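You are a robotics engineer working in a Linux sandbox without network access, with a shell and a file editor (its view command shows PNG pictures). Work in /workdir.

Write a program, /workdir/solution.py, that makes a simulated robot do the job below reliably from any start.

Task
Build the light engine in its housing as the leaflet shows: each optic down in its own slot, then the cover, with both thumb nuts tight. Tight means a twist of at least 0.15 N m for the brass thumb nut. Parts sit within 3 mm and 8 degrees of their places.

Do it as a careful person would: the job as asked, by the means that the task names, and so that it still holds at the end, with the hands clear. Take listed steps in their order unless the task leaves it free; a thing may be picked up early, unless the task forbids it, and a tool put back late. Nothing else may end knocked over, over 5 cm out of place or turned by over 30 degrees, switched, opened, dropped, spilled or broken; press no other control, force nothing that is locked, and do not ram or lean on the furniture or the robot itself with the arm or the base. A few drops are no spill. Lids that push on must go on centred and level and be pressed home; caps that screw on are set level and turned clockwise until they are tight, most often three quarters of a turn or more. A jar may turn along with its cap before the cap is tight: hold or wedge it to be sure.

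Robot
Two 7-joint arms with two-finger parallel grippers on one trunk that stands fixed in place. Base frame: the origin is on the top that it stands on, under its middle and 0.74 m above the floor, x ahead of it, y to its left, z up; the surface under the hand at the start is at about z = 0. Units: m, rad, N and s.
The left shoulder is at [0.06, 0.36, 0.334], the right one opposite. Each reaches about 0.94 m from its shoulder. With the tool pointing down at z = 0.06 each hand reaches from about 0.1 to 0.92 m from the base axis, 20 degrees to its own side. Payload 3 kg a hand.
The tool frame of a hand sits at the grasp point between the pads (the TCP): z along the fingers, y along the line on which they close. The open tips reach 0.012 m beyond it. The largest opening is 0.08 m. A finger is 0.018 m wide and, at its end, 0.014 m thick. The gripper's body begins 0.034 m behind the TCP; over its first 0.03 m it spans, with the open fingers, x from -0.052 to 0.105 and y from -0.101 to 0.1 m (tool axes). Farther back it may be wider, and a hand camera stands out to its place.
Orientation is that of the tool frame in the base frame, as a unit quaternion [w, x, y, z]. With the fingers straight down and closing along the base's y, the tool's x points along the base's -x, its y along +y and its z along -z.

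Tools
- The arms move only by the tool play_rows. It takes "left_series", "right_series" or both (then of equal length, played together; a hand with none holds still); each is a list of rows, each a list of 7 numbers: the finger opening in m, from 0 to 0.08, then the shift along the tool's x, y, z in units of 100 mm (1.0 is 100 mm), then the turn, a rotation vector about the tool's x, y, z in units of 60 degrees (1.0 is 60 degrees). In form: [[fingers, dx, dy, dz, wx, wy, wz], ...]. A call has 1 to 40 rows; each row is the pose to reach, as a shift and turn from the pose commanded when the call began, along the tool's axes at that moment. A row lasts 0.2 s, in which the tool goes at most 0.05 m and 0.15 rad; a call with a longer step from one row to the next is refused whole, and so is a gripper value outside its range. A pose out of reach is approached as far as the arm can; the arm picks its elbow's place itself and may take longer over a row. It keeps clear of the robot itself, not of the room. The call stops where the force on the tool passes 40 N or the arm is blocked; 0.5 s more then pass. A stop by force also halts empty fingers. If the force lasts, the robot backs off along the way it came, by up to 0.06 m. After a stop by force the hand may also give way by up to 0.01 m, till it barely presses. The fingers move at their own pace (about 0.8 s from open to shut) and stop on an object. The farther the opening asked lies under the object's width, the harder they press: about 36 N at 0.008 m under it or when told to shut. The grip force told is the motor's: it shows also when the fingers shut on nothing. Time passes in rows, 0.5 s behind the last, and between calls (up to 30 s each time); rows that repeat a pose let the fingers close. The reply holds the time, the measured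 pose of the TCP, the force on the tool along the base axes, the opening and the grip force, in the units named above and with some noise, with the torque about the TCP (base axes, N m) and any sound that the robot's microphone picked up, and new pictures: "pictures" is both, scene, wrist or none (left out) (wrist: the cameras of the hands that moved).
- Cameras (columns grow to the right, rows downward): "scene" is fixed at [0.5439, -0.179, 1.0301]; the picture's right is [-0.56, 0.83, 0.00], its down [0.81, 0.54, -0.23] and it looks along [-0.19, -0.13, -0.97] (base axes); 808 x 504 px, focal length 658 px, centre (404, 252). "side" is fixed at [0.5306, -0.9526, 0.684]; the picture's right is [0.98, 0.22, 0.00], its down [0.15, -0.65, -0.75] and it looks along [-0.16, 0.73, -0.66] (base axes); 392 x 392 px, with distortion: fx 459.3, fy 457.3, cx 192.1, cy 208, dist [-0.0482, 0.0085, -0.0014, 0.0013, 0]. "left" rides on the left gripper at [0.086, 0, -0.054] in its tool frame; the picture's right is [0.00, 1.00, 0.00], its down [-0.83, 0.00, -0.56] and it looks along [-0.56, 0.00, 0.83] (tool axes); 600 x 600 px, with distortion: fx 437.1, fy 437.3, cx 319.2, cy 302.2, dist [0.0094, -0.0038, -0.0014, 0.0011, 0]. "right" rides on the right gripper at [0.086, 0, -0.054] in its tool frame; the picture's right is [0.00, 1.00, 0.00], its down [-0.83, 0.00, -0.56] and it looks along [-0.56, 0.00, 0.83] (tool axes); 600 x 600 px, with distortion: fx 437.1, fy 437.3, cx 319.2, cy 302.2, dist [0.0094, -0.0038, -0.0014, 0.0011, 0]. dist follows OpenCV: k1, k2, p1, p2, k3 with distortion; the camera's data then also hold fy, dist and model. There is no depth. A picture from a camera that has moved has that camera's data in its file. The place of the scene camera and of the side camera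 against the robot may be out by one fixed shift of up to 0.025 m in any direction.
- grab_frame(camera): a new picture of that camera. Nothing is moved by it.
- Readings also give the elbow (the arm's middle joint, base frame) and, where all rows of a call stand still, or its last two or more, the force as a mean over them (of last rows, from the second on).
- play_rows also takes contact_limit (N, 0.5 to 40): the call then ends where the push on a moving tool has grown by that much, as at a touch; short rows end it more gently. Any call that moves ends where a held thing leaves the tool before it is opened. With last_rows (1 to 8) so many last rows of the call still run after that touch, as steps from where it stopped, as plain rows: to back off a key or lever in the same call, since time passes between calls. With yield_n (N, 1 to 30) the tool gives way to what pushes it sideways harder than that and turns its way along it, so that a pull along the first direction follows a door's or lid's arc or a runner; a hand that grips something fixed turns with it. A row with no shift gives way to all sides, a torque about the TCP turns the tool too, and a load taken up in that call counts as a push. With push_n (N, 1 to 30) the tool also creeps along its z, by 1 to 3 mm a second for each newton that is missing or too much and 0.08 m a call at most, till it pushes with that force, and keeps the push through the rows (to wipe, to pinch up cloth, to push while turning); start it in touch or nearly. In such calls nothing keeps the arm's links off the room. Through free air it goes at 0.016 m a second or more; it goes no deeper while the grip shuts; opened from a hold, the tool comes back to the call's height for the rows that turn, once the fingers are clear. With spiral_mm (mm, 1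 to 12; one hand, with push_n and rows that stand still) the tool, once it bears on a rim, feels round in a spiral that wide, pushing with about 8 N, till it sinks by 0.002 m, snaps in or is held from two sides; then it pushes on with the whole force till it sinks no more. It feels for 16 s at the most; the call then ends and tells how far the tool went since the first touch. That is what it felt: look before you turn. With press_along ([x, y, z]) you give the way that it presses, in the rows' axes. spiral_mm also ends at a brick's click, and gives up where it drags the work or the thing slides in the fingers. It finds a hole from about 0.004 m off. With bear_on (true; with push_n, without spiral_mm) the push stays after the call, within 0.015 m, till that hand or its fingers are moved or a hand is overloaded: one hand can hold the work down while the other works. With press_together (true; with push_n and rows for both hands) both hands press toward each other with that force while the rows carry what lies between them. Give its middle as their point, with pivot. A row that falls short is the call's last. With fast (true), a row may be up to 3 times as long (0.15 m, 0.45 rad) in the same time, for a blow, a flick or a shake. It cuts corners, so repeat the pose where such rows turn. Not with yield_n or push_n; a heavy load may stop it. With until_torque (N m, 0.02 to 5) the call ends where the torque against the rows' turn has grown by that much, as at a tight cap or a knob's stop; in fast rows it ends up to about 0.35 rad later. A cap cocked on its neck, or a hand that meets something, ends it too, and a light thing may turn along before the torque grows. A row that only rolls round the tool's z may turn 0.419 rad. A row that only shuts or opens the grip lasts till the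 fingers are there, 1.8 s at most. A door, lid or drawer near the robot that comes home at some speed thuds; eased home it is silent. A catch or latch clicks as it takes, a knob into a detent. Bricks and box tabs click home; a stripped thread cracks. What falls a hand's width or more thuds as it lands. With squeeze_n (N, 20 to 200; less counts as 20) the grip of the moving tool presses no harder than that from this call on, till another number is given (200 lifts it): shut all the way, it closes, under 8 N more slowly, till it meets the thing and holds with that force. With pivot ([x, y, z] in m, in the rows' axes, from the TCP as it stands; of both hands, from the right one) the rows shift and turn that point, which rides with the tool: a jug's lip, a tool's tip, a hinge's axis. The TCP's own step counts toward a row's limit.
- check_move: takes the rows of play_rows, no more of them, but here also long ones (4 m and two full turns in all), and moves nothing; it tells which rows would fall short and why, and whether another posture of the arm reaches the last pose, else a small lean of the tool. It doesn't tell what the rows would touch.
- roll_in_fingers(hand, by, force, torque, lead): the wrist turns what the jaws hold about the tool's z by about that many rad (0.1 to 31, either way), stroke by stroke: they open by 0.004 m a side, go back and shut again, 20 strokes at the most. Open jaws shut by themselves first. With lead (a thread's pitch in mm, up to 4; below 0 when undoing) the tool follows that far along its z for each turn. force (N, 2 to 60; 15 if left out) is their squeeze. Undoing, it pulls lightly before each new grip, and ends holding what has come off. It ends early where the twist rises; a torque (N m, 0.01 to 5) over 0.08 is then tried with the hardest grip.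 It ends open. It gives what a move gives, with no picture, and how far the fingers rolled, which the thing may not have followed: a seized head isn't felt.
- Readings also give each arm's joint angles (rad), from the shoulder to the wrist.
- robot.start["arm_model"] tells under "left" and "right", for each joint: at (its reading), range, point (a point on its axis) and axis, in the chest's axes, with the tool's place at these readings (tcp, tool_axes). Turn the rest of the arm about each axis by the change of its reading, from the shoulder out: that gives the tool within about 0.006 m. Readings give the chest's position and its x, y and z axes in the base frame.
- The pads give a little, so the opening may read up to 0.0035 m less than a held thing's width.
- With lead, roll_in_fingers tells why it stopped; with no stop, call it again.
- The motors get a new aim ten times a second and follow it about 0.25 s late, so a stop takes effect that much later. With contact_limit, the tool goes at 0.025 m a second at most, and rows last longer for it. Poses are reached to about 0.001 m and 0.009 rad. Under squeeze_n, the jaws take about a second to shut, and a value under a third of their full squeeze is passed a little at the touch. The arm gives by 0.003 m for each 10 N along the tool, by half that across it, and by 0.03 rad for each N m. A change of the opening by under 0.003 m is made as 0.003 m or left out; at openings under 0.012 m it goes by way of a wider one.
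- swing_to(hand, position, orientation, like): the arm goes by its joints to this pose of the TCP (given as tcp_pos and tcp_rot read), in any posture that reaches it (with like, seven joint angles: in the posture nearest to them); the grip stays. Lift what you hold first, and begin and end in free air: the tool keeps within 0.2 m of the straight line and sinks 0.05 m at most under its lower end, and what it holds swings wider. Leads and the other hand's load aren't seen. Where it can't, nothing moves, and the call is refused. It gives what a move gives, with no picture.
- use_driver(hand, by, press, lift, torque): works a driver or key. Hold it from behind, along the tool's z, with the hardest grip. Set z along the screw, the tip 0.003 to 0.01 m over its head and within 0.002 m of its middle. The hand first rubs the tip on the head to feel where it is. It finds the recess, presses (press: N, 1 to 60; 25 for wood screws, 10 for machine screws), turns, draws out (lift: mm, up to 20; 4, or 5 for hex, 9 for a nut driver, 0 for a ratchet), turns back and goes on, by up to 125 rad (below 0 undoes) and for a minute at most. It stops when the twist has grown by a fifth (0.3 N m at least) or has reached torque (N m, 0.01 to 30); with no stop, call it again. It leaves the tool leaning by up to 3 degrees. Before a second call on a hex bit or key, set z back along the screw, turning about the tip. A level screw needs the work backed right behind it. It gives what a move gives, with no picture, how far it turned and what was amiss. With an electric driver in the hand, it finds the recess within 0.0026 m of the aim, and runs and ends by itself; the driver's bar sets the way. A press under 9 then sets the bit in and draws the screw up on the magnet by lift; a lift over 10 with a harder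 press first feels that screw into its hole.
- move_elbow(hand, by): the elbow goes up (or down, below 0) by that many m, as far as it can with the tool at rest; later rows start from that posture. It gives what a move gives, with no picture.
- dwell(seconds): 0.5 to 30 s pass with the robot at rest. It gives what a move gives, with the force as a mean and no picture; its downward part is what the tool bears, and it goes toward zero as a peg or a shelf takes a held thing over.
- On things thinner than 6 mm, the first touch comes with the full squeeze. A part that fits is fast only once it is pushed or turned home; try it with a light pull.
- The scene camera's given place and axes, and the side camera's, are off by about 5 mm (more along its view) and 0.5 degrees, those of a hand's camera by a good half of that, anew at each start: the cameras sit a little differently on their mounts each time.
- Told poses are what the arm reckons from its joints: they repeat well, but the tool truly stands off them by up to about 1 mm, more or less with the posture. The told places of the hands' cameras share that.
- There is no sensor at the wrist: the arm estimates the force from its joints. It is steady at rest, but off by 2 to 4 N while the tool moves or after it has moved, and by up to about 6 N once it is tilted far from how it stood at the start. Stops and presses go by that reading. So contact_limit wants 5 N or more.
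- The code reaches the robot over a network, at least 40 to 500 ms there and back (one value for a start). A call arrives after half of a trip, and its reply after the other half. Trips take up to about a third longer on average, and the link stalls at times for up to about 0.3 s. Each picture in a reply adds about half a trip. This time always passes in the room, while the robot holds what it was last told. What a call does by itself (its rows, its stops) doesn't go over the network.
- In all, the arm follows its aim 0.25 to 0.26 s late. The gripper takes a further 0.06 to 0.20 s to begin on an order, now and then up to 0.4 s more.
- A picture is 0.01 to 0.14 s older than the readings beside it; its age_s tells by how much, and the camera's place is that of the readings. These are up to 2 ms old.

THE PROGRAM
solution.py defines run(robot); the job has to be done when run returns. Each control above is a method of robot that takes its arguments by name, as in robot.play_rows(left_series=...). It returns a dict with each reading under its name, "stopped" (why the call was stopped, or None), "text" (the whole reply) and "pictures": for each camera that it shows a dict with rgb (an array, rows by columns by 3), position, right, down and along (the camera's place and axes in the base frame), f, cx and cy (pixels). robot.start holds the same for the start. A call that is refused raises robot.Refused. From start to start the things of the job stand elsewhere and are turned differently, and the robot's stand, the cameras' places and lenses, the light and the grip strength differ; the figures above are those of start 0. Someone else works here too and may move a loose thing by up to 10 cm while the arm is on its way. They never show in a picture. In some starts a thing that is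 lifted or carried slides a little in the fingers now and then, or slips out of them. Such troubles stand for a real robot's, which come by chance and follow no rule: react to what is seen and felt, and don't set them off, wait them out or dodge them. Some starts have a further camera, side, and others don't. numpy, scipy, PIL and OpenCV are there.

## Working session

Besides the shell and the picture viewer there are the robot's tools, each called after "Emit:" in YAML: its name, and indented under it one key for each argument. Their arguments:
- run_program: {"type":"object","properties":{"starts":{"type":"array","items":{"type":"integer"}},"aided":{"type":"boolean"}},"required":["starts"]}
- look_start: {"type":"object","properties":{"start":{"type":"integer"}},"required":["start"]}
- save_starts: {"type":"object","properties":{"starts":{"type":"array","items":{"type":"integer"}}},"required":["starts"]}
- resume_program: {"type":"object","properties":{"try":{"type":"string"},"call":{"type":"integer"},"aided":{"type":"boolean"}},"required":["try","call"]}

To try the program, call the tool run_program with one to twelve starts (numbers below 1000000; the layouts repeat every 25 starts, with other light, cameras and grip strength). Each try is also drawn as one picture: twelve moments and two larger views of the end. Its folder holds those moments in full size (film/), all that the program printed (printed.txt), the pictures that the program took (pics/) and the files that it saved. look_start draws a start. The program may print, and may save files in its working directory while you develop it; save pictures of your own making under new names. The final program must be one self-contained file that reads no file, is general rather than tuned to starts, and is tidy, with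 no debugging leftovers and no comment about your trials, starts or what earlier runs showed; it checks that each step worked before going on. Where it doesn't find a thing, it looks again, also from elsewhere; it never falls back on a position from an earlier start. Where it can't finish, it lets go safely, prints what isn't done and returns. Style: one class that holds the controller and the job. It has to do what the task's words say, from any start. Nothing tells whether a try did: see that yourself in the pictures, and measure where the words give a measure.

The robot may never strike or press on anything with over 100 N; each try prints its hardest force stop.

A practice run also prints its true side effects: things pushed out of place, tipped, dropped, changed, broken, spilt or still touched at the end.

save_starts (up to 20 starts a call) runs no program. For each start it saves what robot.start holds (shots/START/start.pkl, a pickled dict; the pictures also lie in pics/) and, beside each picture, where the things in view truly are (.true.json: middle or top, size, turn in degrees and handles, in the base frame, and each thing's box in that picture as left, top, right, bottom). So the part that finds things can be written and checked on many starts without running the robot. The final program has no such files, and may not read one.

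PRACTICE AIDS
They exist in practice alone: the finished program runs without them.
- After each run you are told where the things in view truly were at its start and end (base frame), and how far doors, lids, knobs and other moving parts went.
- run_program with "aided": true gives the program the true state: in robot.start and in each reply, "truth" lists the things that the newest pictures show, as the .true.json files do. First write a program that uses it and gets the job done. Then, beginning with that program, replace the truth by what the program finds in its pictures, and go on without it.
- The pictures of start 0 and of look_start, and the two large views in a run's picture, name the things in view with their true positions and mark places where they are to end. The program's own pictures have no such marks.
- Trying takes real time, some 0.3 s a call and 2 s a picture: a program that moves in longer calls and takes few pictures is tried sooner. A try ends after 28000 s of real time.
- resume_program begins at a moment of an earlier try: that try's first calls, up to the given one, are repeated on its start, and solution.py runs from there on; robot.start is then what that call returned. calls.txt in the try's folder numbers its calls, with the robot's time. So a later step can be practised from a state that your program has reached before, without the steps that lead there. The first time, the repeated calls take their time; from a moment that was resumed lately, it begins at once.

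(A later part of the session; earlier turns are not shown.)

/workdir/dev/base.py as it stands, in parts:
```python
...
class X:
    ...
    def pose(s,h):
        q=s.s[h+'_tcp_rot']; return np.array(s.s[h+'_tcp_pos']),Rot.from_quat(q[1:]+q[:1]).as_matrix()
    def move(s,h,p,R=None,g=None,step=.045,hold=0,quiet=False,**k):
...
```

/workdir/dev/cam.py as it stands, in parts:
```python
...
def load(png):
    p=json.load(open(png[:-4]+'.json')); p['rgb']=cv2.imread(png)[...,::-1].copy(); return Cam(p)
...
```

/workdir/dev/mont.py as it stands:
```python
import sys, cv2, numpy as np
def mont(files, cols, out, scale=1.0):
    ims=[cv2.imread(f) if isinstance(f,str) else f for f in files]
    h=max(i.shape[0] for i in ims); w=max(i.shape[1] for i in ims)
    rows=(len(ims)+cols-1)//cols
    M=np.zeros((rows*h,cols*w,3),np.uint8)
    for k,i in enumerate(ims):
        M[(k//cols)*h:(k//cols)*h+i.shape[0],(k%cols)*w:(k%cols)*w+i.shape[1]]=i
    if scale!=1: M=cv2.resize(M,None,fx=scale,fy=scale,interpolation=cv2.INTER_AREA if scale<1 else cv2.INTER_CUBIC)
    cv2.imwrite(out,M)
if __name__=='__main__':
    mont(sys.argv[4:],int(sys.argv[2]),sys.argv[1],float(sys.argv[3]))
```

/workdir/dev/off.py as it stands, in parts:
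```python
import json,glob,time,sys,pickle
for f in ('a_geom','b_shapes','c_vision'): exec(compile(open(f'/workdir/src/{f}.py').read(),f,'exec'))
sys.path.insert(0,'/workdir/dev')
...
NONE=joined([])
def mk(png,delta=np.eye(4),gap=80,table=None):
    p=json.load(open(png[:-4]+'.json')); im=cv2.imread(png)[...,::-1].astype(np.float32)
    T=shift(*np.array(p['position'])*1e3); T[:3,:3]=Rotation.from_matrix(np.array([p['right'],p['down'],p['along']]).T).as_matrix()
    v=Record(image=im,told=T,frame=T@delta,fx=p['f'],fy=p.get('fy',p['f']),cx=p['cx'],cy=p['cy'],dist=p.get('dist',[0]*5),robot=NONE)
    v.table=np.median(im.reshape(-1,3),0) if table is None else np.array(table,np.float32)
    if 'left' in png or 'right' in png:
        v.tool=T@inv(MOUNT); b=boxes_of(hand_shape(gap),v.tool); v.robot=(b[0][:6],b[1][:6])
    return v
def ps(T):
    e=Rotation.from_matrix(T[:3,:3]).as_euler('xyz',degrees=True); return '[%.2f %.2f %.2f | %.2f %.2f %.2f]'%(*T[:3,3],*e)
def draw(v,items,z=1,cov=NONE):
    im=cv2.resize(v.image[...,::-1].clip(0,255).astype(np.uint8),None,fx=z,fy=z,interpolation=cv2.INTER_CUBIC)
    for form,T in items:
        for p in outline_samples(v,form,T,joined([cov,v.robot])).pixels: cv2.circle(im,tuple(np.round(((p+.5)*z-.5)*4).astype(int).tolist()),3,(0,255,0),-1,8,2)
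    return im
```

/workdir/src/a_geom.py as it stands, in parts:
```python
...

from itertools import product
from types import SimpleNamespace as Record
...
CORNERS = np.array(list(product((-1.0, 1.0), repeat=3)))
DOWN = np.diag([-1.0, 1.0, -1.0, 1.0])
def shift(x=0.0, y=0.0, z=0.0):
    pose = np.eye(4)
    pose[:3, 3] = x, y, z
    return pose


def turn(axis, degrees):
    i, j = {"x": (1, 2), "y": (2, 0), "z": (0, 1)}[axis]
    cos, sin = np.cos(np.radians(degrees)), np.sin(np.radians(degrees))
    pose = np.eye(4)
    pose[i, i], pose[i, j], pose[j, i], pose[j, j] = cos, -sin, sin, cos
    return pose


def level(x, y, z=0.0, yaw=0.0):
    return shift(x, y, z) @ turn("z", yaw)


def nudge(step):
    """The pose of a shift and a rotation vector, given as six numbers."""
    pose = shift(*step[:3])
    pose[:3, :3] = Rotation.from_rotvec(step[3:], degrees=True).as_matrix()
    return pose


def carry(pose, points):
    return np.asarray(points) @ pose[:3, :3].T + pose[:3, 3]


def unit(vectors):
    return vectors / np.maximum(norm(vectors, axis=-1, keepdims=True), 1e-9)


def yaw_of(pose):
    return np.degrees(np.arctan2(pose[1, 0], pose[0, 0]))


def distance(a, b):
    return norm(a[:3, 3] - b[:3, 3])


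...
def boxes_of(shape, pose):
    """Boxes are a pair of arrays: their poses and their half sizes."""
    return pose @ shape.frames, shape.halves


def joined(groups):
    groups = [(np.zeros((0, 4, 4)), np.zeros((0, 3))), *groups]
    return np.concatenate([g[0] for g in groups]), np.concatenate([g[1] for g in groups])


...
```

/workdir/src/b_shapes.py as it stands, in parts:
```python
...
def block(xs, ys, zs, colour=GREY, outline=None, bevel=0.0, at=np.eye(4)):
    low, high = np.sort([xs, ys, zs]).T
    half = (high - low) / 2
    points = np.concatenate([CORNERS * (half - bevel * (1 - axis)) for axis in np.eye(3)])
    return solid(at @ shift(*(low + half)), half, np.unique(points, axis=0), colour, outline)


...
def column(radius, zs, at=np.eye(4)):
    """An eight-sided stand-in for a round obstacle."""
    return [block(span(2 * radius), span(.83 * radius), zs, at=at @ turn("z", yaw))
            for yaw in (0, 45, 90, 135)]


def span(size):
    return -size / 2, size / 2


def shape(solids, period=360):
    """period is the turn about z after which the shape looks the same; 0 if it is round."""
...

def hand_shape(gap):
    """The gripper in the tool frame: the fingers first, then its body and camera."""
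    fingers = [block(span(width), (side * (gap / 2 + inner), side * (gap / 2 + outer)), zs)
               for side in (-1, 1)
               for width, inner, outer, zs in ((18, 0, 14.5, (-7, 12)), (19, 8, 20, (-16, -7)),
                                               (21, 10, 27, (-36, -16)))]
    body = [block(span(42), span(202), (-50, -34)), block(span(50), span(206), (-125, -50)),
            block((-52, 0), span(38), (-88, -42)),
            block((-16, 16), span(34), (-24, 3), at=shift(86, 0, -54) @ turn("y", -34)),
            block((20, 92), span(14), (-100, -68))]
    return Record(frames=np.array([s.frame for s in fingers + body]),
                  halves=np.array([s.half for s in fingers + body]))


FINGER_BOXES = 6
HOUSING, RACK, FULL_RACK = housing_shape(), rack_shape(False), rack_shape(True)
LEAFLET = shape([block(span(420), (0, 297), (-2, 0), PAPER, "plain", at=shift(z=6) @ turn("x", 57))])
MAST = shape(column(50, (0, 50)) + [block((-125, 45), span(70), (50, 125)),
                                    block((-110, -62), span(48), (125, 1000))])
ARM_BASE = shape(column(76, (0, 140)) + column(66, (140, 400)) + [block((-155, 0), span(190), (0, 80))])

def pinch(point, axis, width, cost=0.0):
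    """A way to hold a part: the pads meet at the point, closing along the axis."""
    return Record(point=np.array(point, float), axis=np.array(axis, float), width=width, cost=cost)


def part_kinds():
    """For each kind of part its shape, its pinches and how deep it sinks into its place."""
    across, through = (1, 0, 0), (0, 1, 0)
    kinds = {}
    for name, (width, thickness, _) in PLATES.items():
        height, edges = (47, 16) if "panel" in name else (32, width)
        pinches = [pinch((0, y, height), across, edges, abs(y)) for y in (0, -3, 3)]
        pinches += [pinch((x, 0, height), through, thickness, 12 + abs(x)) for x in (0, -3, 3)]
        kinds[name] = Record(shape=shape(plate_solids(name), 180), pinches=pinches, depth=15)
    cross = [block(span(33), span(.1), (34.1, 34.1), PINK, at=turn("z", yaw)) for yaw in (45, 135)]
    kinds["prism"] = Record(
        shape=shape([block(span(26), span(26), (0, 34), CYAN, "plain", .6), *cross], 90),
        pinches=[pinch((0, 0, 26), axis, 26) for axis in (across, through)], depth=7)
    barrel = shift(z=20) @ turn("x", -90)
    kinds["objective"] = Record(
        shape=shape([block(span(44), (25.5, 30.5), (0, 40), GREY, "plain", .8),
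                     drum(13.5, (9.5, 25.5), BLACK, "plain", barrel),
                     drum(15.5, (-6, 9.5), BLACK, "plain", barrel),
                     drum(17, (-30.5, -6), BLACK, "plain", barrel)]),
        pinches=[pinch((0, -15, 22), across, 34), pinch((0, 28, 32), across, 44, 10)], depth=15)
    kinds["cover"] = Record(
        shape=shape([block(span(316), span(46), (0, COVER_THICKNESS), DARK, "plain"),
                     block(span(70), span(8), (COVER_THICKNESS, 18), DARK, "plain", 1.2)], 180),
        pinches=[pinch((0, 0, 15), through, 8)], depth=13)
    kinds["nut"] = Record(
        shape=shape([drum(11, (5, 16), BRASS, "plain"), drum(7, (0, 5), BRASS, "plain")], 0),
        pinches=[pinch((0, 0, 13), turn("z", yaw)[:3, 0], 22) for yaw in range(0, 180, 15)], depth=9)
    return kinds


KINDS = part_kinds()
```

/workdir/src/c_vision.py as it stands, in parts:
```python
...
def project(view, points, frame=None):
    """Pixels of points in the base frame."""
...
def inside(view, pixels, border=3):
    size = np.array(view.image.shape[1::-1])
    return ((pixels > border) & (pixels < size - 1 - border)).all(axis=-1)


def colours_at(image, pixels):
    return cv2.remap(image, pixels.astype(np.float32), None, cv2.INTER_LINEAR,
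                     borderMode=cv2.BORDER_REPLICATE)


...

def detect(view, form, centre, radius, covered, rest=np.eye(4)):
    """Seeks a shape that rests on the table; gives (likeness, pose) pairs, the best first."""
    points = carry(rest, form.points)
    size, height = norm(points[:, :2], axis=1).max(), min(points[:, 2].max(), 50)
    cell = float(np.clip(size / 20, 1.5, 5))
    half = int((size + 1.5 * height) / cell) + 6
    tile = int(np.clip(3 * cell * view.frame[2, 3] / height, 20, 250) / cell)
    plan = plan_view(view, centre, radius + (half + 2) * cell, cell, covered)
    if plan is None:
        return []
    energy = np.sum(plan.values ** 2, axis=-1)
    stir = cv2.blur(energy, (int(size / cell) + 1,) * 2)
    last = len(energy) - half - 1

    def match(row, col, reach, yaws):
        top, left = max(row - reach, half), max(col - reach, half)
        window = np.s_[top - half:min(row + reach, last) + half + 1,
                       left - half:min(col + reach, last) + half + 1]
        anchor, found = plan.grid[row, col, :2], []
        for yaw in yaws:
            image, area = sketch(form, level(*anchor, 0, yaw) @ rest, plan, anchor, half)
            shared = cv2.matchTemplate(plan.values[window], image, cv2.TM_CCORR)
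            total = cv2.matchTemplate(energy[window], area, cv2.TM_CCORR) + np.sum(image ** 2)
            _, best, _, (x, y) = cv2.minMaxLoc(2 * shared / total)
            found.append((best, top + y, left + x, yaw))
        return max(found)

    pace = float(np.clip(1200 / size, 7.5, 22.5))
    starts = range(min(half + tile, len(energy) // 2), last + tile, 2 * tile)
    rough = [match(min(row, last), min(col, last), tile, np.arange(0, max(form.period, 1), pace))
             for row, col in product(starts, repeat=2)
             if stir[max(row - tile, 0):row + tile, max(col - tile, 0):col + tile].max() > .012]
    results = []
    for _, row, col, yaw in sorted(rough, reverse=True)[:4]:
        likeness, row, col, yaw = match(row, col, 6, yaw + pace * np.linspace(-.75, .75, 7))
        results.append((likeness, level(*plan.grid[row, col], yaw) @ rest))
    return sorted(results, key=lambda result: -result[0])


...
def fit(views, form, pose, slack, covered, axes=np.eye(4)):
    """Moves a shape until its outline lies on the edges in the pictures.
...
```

View /workdir/view/m1.png

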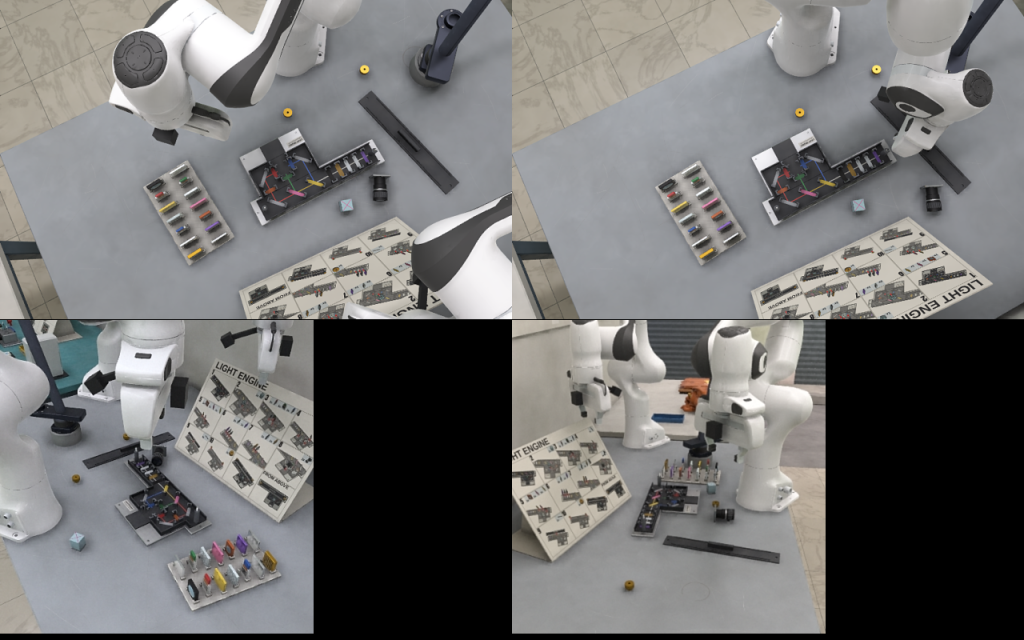

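```bash
cd /workdir && python3 - <<'E'
import re
p='src/a_geom.py'; s=open(p).read()
s=s.replace('''def carry(pose, points):''','''def step_of(pose):
    return np.r_[pose[:3, 3], Rotation.from_matrix(pose[:3, :3]).as_rotvec(degrees=True)]


def between(start, goal, pace=40.0):
    """Poses along the straight way to the goal, one for each row of a move."""
    step = step_of(inv(start) @ goal)
    count = int(max(norm(step[:3]) / pace, norm(step[3:]) / 8)) + 1
    return [start @ nudge(step * (index + 1) / count) for index in range(count)]


def carry(pose, points):''')
open(p,'w').write(s)
p='src/b_shapes.py'; s=open(p).read()
s=s.replace('''        height, edges = (47, 16) if "panel" in name else (32, width)
        pinches = [pinch((0, y, height), across, edges, abs(y)) for y in (0, -3, 3)]
''','''        height = 49 if "panel" in name else 32
        pinches = [pinch((0, y, 31), across, width, abs(y)) for y in (0, -3, 3)]
''')
s=s.replace('''FINGER_BOXES = 6
''','''FINGER_BOXES = 6
CAMERA_TILT = 34.0
HAND_CAMERA = shift(86, 0, -54) @ turn("y", -CAMERA_TILT)
''').replace('at=shift(86, 0, -54) @ turn("y", -34))','at=HAND_CAMERA)')
s=s.replace('''ARM_BASE =''','''TABLE = shape([block(span(4000), span(4000), (-100, 0))])
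OUT_OF_BOUNDS = shape([block(span(4000), (460, 900), (0, 1500))])
ARM_BASE =''')
open(p,'w').write(s)
p='src/c_vision.py'; s=open(p).read()
s=s.replace('''    size, height = norm(points[:, :2], axis=1).max(), min(points[:, 2].max(), 50)
    cell = float(np.clip(size / 20, 1.5, 5))
    half = int((size + 1.5 * height) / cell) + 6
''','''    size, height = norm(points[:, :2], axis=1).max(), min(points[:, 2].max(), 50)
    cell = float(np.clip(size / 20, 1.5, 5))
    half = int((size + 1.2 * points[:, 2].max()) / cell) + 6
''')
open(p,'w').write(s)
E
cat > src/d_arm.py <<'E'
# ---------------------------------------------------------------- arms


def polar(arm, pose):
    """A tool pose as bearing and radius from the shoulder, height, wrist twist and lean."""
    x, y = pose[:2, 3] - arm.shoulder[:2]
    bearing = np.degrees(np.arctan2(y, x))
    local = turn("z", -bearing) @ pose @ DOWN
    lean = unit(np.array([-local[1, 2], local[0, 2], 0])) * slant(local)
    twist = (yaw_of(nudge([0, 0, 0, *-lean]) @ local) - arm.twist + 180) % 360 - 180
    return np.array([bearing, np.hypot(x, y), pose[2, 3], twist, *lean[:2]])


def from_polar(arm, place):
    bearing, radius, height, twist, *lean = place
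    return (level(*arm.shoulder[:2], 0, bearing) @ nudge([radius, 0, height, *lean, 0])
            @ turn("z", twist + arm.twist) @ DOWN)


def wrist_of(arm, pose):
    axis = pose[:3, 2]
    top = pose[:3, 3] - 207 * axis
    outward = (top - arm.shoulder) * (1, 1, 0)
    return top - 88 * unit(outward - axis * (outward @ axis))


def strain(arm, pose):
    """0 for a pose in easy reach, rising to 1 where the arm is at its limits."""
    stretch = norm(wrist_of(arm, pose) - arm.shoulder)
    return max(0, (270 - stretch) / 45, (stretch - 660) / 45, (abs(polar(arm, pose)[3]) - 125) / 35)


def limb(start, end, radius):
    along = unit(end - start)
    across = unit(np.cross(along, (.01, .02, 1)))
    frame = shift(*(start + end) / 2)
    frame[:3, :3] = np.transpose([along, across, np.cross(along, across)])
    return frame[None], np.array([[norm(end - start) / 2 + .7 * radius, radius, radius]])


def arm_boxes(arm, pose, gap, elbow=None):
    """The hand and the links of an arm; unless it is given, the elbow is taken to be up."""
    wrist, top = wrist_of(arm, pose), carry(pose, (0, 0, -250))
    if elbow is None:
        stretch, along = norm(wrist - arm.shoulder), unit(wrist - arm.shoulder)
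        run = (327 ** 2 - 393 ** 2 + stretch ** 2) / (2 * stretch)
        rise = np.sqrt(max(327 ** 2 - run ** 2, 0))
        elbow = arm.shoulder + run * along + rise * unit((0, 0, 1) - along[2] * along)
    return joined([boxes_of(hand_shape(gap), pose), limb(carry(pose, (0, 0, -165)), top, 65),
                   limb(wrist, elbow, 75), limb(elbow, arm.shoulder, 75)])


def camera_pose(target, heading, tilt, range_):
    """The tool pose that puts the target in the middle of the hand's picture."""
    return level(*target, heading) @ DOWN @ turn("y", tilt) @ inv(
        shift(*carry(HAND_CAMERA, (0, 0, range_))))


def grips_of(part):
    """The tool poses in a part's frame that can hold it as it lies, each with its cost."""
    for hold, sign, tilt in product(KINDS[part.name].pinches, (1, -1), range(-180, 180, 15)):
        grip = level(*hold.point, np.degrees(np.arctan2(-sign * hold.axis[0], sign * hold.axis[1])))
        grip = grip @ DOWN @ turn("y", tilt)
        if slant(part.pose @ grip @ DOWN) < 62:
            yield Record(pose=grip, width=hold.width, tilt=abs(tilt), cost=hold.cost + .4 * abs(tilt))


E
python3 - <<'E'
p='/workdir/src/a_geom.py'; s=open(p).read()
s=s.replace('''def distance(a, b):''','''def slant(pose):
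    return np.degrees(np.arccos(np.clip(pose[2, 2], -1, 1)))


def distance(a, b):''')
s=s.replace('from itertools import product','from functools import lru_cache\nfrom itertools import product')
open(p,'w').write(s)
p='/workdir/src/b_shapes.py'; s=open(p).read()
s=s.replace('def hand_shape(gap):','@lru_cache(maxsize=256)\ndef hand_shape(gap):')
open(p,'w').write(s)
E
sed -i "s/('a_geom','b_shapes','c_vision')/('a_geom','b_shapes','c_vision','d_arm')/" dev/off.py
cat > dev/t3.py <<'E'
from off import *
ims=[]
for s in range(25):
    v=mk(f'/workdir/shots/{s}/pics/000_scene.png')
    g=np.stack(np.broadcast_arrays(np.arange(100,600,10.),np.arange(-500,500,10.)[:,None],0.),-1); px=project(v,g)
    c=colours_at(v.image,px)[inside(v,px)]; v.table=np.median(c,0)
    st=pickle.load(open(f'/workdir/shots/{s}/start.pkl','rb')); bx=[boxes_of(MAST,np.eye(4))]
    for side,y in (('left',360),('right',-360)):
        arm=Record(shoulder=np.array([60,y,334.]),twist=0); q=st[side+'_tcp_rot']; T=shift(*np.array(st[side+'_tcp_pos'])*1e3); T[:3,:3]=Rotation.from_quat(q[1:]+q[:1]).as_matrix()
        bx+=[arm_boxes(arm,T,80,np.array(st[side+'_elbow'])*1e3),boxes_of(ARM_BASE,shift(60,y))]
    v.robot=joined(bx)
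    t=time.time(); r=detect(v,HOUSING,(350,0),600,v.robot)
    f=fit([v],HOUSING,r[0][1],(4,4,0,0,0,1.5),NONE); t=time.time()
    k=detect(v,LEAFLET,f.pose[:2,3],450,joined([v.robot,boxes_of(HOUSING,f.pose)])); kf=fit([v],LEAFLET,k[0][1],(8,8,0,0,0,3),NONE)
    print(s,[round(a,2) for a,b in r],round(f.support,2),[round(a,2) for a,b in k],ps(inv(f.pose)@kf.pose),round(kf.support,2),kf.count,round(time.time()-t,1))
    im=draw(v,[(HOUSING,f.pose),(LEAFLET,kf.pose)])
    for fr,h in zip(*v.robot): cv2.polylines(im,[cv2.convexHull(project(v,carry(fr,CORNERS*h)).clip(-5000,5000).astype(np.int32))],True,(0,0,255))
    ims.append(im)
mont(ims[:6],3,'/workdir/view/m1.png',.65)
E
cd dev && python3 t3.py
```

```text
0 [0.81, 0.39, 0.38, 0.33] 0.77 [0.47, 0.44, 0.17, 0.13] [429.38 -231.25 0.00 | 0.00 0.00 136.26] 0.18 112 2.5
1 [0.79, 0.79, 0.48, 0.31] 0.95 [0.76, 0.68, 0.19, 0.08] [175.17 -453.08 0.00 | 0.00 0.00 -97.22] 0.28 124 2.6
2 [0.8, 0.38, 0.38, 0.34] 0.79 [0.5, 0.39, 0.39, 0.27] [47.73 338.03 0.00 | 0.00 0.00 177.82] 0.55 180 2.6
3 [0.8, 0.48, 0.33, 0.32] 0.87 [0.65, 0.62, 0.47, 0.29] [-313.59 -352.75 0.00 | 0.00 0.00 107.81] 0.22 158 2.5
4 [0.79, 0.52, 0.41, 0.31] 0.97 [0.64, 0.57, 0.24, 0.13] [-296.31 -346.83 -0.00 | 0.00 0.00 83.64] 0.23 122 2.5
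5 [0.82, 0.45, 0.44, 0.44] 1.0 [0.63, 0.58, 0.36, 0.28] [-180.76 -468.28 -0.00 | 0.00 0.00 54.81] 0.35 89 2.5
6 [0.81, 0.4, 0.37, 0.27] 0.99 [0.54, 0.52, 0.43, 0.32] [306.95 -288.28 -0.00 | 0.00 0.00 -121.89] 0.16 113 2.5
7 [0.81, 0.33, 0.32, 0.31] 0.94 [0.56, 0.5, 0.37, 0.32] [530.47 -112.52 0.00 | 0.00 0.00 -93.39] 0.17 107 2.5
8 [0.85, 0.47, 0.38, 0.31] 0.91 [0.68, 0.47, 0.28, 0.27] [-141.95 -513.46 0.00 | 0.00 0.00 102.38] 0.23 75 2.6
9 [0.82, 0.38, 0.34, 0.33] 0.97 [0.56, 0.48, 0.47, 0.28] [463.46 -159.84 0.00 | 0.00 0.00 -96.53] 0.15 141 2.5
10 [0.81, 0.41, 0.39, 0.32] 0.99 [0.55, 0.54, 0.43, 0.31] [316.74 -316.45 0.00 | 0.00 0.00 -120.37] 0.18 105 2.5
11 [0.82, 0.5, 0.5, 0.43] 1.0 [0.75, 0.72, 0.45, 0.14] [-203.83 -444.60 0.00 | 0.00 0.00 63.41] 0.36 92 2.6
12 [0.72, 0.44, 0.38, 0.38] 0.98 [0.83, 0.72, 0.51, 0.39] [-43.86 -383.61 0.00 | 0.00 0.00 -156.09] 0.44 112 2.6
13 [0.85, 0.46, 0.39, 0.38] 0.96 [0.37, 0.36, 0.31, 0.28] [-85.48 99.12 0.00 | 0.00 0.00 0.20] 0.53 196 2.6
14 [0.78, 0.43, 0.43, 0.42] 0.99 [0.77, 0.69, 0.6, 0.48] [-258.76 -367.76 0.00 | 0.00 0.00 118.24] 0.2 118 2.5
15 [0.84, 0.38, 0.35, 0.31] 0.95 [0.69, 0.61, 0.35, 0.16] [378.14 -256.35 -0.00 | 0.00 0.00 -131.76] 0.23 144 2.6
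16 [0.82, 0.49, 0.4, 0.3] 0.98 [0.55, 0.48, 0.44, 0.25] [-323.97 -338.03 0.00 | 0.00 0.00 63.44] 0.32 128 2.6
17 [0.85, 0.39, 0.39, 0.38] 0.99 [0.5, 0.47, 0.46, 0.27] [-328.67 -337.13 0.00 | 0.00 0.00 67.14] 0.37 126 2.5
18 [0.8, 0.47, 0.34, 0.33] 0.93 [0.57, 0.51, 0.45, 0.25] [427.71 -221.34 0.00 | 0.00 0.00 -153.57] 0.26 85 2.6
19 [0.6, 0.52, 0.4, 0.34] 0.74 [0.86, 0.59, 0.48, 0.35] [-151.05 -412.50 -0.00 | 0.00 0.00 -152.86] 0.36 135 2.5
20 [0.81, 0.47, 0.32, 0.24] 0.98 [0.53, 0.51, 0.3, 0.25] [-315.09 -343.83 0.00 | 0.00 0.00 64.44] 0.32 155 2.6
21 [0.82, 0.37, 0.37, 0.29] 0.99 [0.76, 0.75, 0.21, 0.16] [-327.93 -323.61 0.00 | 0.00 0.00 158.12] 0.15 88 2.5
22 [0.82, 0.43, 0.33, 0.26] 0.99 [0.73, 0.71, 0.43, 0.29] [376.92 -277.36 0.00 | 0.00 0.00 -119.69] 0.33 130 2.6
23 [0.76, 0.41, 0.39, 0.35] 0.99 [0.69, 0.56, 0.54, 0.46] [77.92 -372.37 -0.00 | 0.00 0.00 -140.13] 0.44 55 2.5
24 [0.83, 0.37, 0.36, 0.36] 0.94 [0.76, 0.73, 0.49, 0.31] [373.54 -277.40 0.00 | 0.00 0.00 -179.56] 0.46 126 2.4
```

View /workdir/view/m1.png

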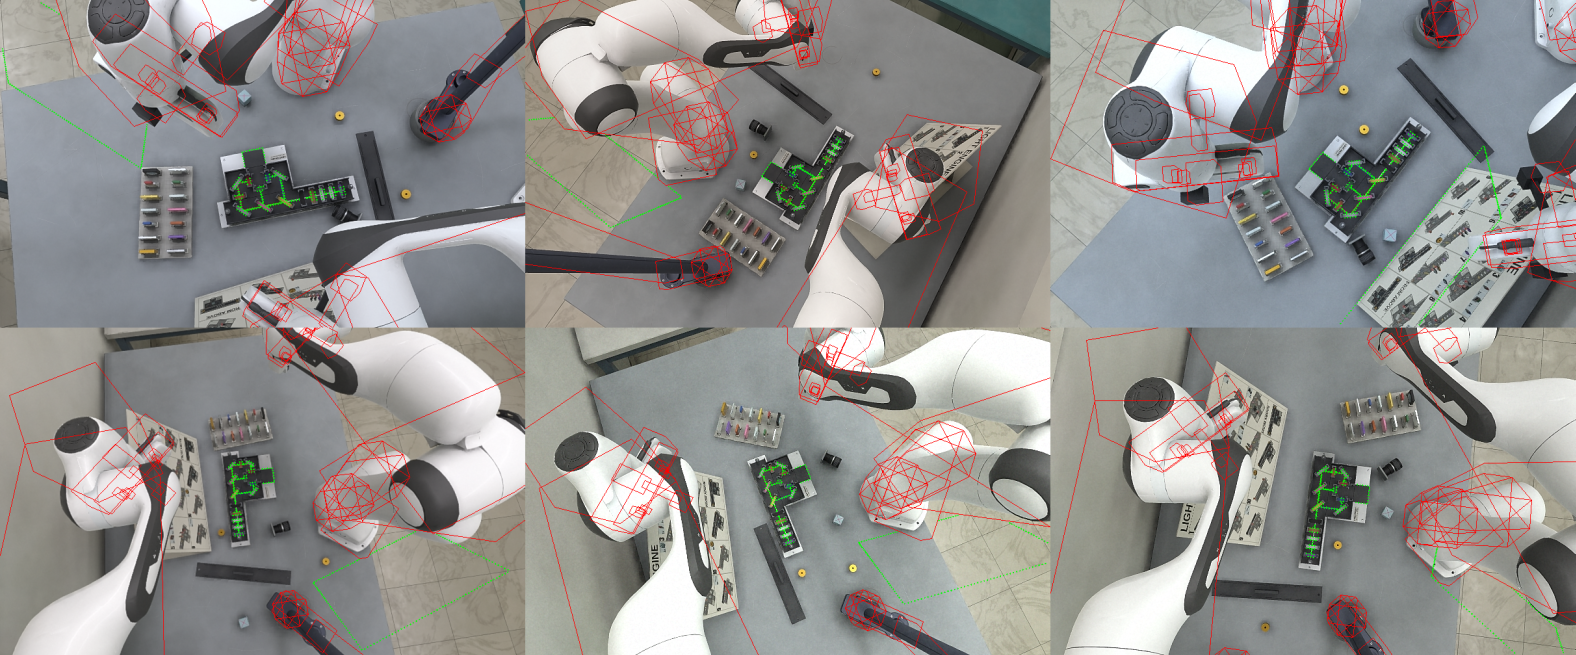

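```bash
cd /workdir && python3 - <<'E'
p='src/c_vision.py'; s=open(p).read()
s=s.replace('''def detect(view, form, centre, radius, covered, rest=np.eye(4)):
    """Seeks a shape that rests on the table; gives (likeness, pose) pairs, the best first."""''','''def detect(view, form, centre, radius, covered, rest=np.eye(4), sweep=360):
    """Seeks a shape that lies on the table as in rest, turned by up to sweep degrees.

    Gives (likeness, pose) pairs, the best first.
    """''')
s=s.replace('''            total = cv2.matchTemplate(energy[window], area, cv2.TM_CCORR) + np.sum(image ** 2)
''','''            total = (cv2.matchTemplate(energy[window], area, cv2.TM_CCORR)
                     + cv2.matchTemplate(weight[window], np.sum(image ** 2, axis=-1), cv2.TM_CCORR))
''')
s=s.replace('''    stir = cv2.blur''','''    weight = np.where(plan.seen, 1, min(1, 30 / size)).astype(np.float32)
    stir = cv2.blur''')
s=s.replace('''    rough = [match(min(row, last), min(col, last), tile, np.arange(0, max(form.period, 1), pace))
''','''    turns = np.arange(0, np.clip(form.period, 1, sweep), pace)
    rough = [match(min(row, last), min(col, last), tile, turns)
''')
open(p,'w').write(s)
p='src/b_shapes.py'; s=open(p).read()
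s=s.replace("column(66, (140, 400)) + [block","column(66, (140, 240)) + column(120, (240, 400))\n                 + [block")
open(p,'w').write(s)
p='dev/t3.py'; s=open(p).read()
s=s.replace("k=detect(v,LEAFLET,f.pose[:2,3],450,joined([v.robot,boxes_of(HOUSING,f.pose)]))","k=detect(v,LEAFLET,carry(f.pose,(-60,270,0)),180,joined([v.robot,boxes_of(HOUSING,f.pose),boxes_of(OUT_OF_BOUNDS,f.pose)]),turn('z',yaw_of(f.pose)-45),90)")
open(p,'w').write(s)
E
cd dev && python3 t3.py
```

```text
0 [0.81, 0.39, 0.38, 0.35] 0.77 [0.34] [136.18 237.12 0.00 | 0.00 0.00 4.93] 0.6 96 0.3
1 [0.79, 0.79, 0.48, 0.47] 0.95 [0.22] [-250.81 246.07 0.00 | 0.00 0.00 -29.46] 0.45 94 0.3
2 [0.8, 0.51, 0.43, 0.38] 0.79 [0.5] [103.14 202.78 0.00 | 0.00 0.00 -2.18] 0.76 127 0.3
3 [0.8, 0.48, 0.34, 0.32] 0.87 [0.5] [-26.97 174.38 0.00 | 0.00 0.00 2.81] 0.85 98 0.4
4 [0.79, 0.52, 0.43, 0.43] 0.97 [0.36] [-287.25 273.63 -0.00 | 0.00 0.00 -11.82] 0.88 51 0.4
5 [0.82, 0.45, 0.44, 0.44] 1.0 [0.37] [21.14 205.73 0.00 | 0.00 0.00 -3.20] 0.91 128 0.3
6 [0.81, 0.52, 0.48, 0.4] 0.99 [0.48] [76.48 215.17 -0.00 | 0.00 0.00 -2.95] 0.75 110 0.3
7 [0.81, 0.56, 0.35, 0.33] 0.94 [0.59] [57.82 124.90 0.00 | 0.00 0.00 -1.21] 0.86 136 0.3
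8 [0.85, 0.48, 0.47, 0.42] 0.91 [0.3] [29.11 239.58 0.00 | 0.00 0.00 -17.63] 0.66 73 0.4
9 [0.82, 0.49, 0.42, 0.41] 0.97 [0.47] [54.95 214.28 0.00 | 0.00 0.00 16.53] 0.92 108 0.3
10 [0.81, 0.53, 0.47, 0.39] 0.99 [0.45] [-3.81 208.83 0.00 | 0.00 0.00 -1.15] 0.94 110 0.3
11 [0.82, 0.5, 0.5, 0.43] 1.0 [0.27] [-29.39 208.31 0.00 | 0.00 0.00 -0.21] 0.92 92 0.4
12 [0.79, 0.5, 0.49, 0.44] 0.98 [0.5] [-60.29 227.33 0.00 | 0.00 0.00 12.31] 0.87 111 0.4
13 [0.85, 0.46, 0.45, 0.42] 0.96 [0.48] [-28.75 228.30 0.00 | 0.00 0.00 -4.73] 0.91 124 0.4
14 [0.78, 0.61, 0.6, 0.5] 0.99 [0.44] [4.30 225.64 0.00 | 0.00 0.00 38.03] 0.49 68 0.3
15 [0.84, 0.54, 0.51, 0.35] 0.95 [0.45] [-51.34 223.16 0.00 | 0.00 0.00 -6.90] 0.99 90 0.3
16 [0.82, 0.49, 0.4, 0.3] 0.98 [0.38] [-101.79 225.43 -0.00 | 0.00 0.00 -2.11] 0.98 95 0.4
17 [0.85, 0.51, 0.43, 0.39] 0.99 [0.39] [-56.28 229.22 0.00 | 0.00 0.00 -4.69] 0.81 101 0.3
18 [0.8, 0.47, 0.42, 0.34] 0.93 [0.51] [-7.75 188.63 0.00 | 0.00 0.00 -9.18] 0.84 134 0.3
19 [0.72, 0.55, 0.54, 0.52] 0.74 [0.44] [-52.93 210.18 0.00 | 0.00 0.00 1.30] 0.85 124 0.3
20 [0.81, 0.49, 0.4, 0.28] 0.98 [0.46] [1.74 222.80 0.00 | 0.00 0.00 8.00] 1.0 60 0.3
21 [0.82, 0.37, 0.37, 0.37] 0.99 [0.08] [-51.22 362.65 0.00 | 0.00 0.00 42.68] 0.35 31 0.3
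22 [0.82, 0.48, 0.39, 0.29] 0.99 [0.53] [-40.67 228.67 0.00 | 0.00 0.00 -8.23] 0.97 100 0.3
23 [0.78, 0.46, 0.43, 0.39] 0.99 [0.52] [-12.51 267.37 -0.00 | 0.00 0.00 6.17] 0.79 76 0.3
24 [0.84, 0.41, 0.41, 0.38] 0.94 [0.54] [73.41 192.79 0.00 | 0.00 0.00 1.41] 0.85 114 0.3
```

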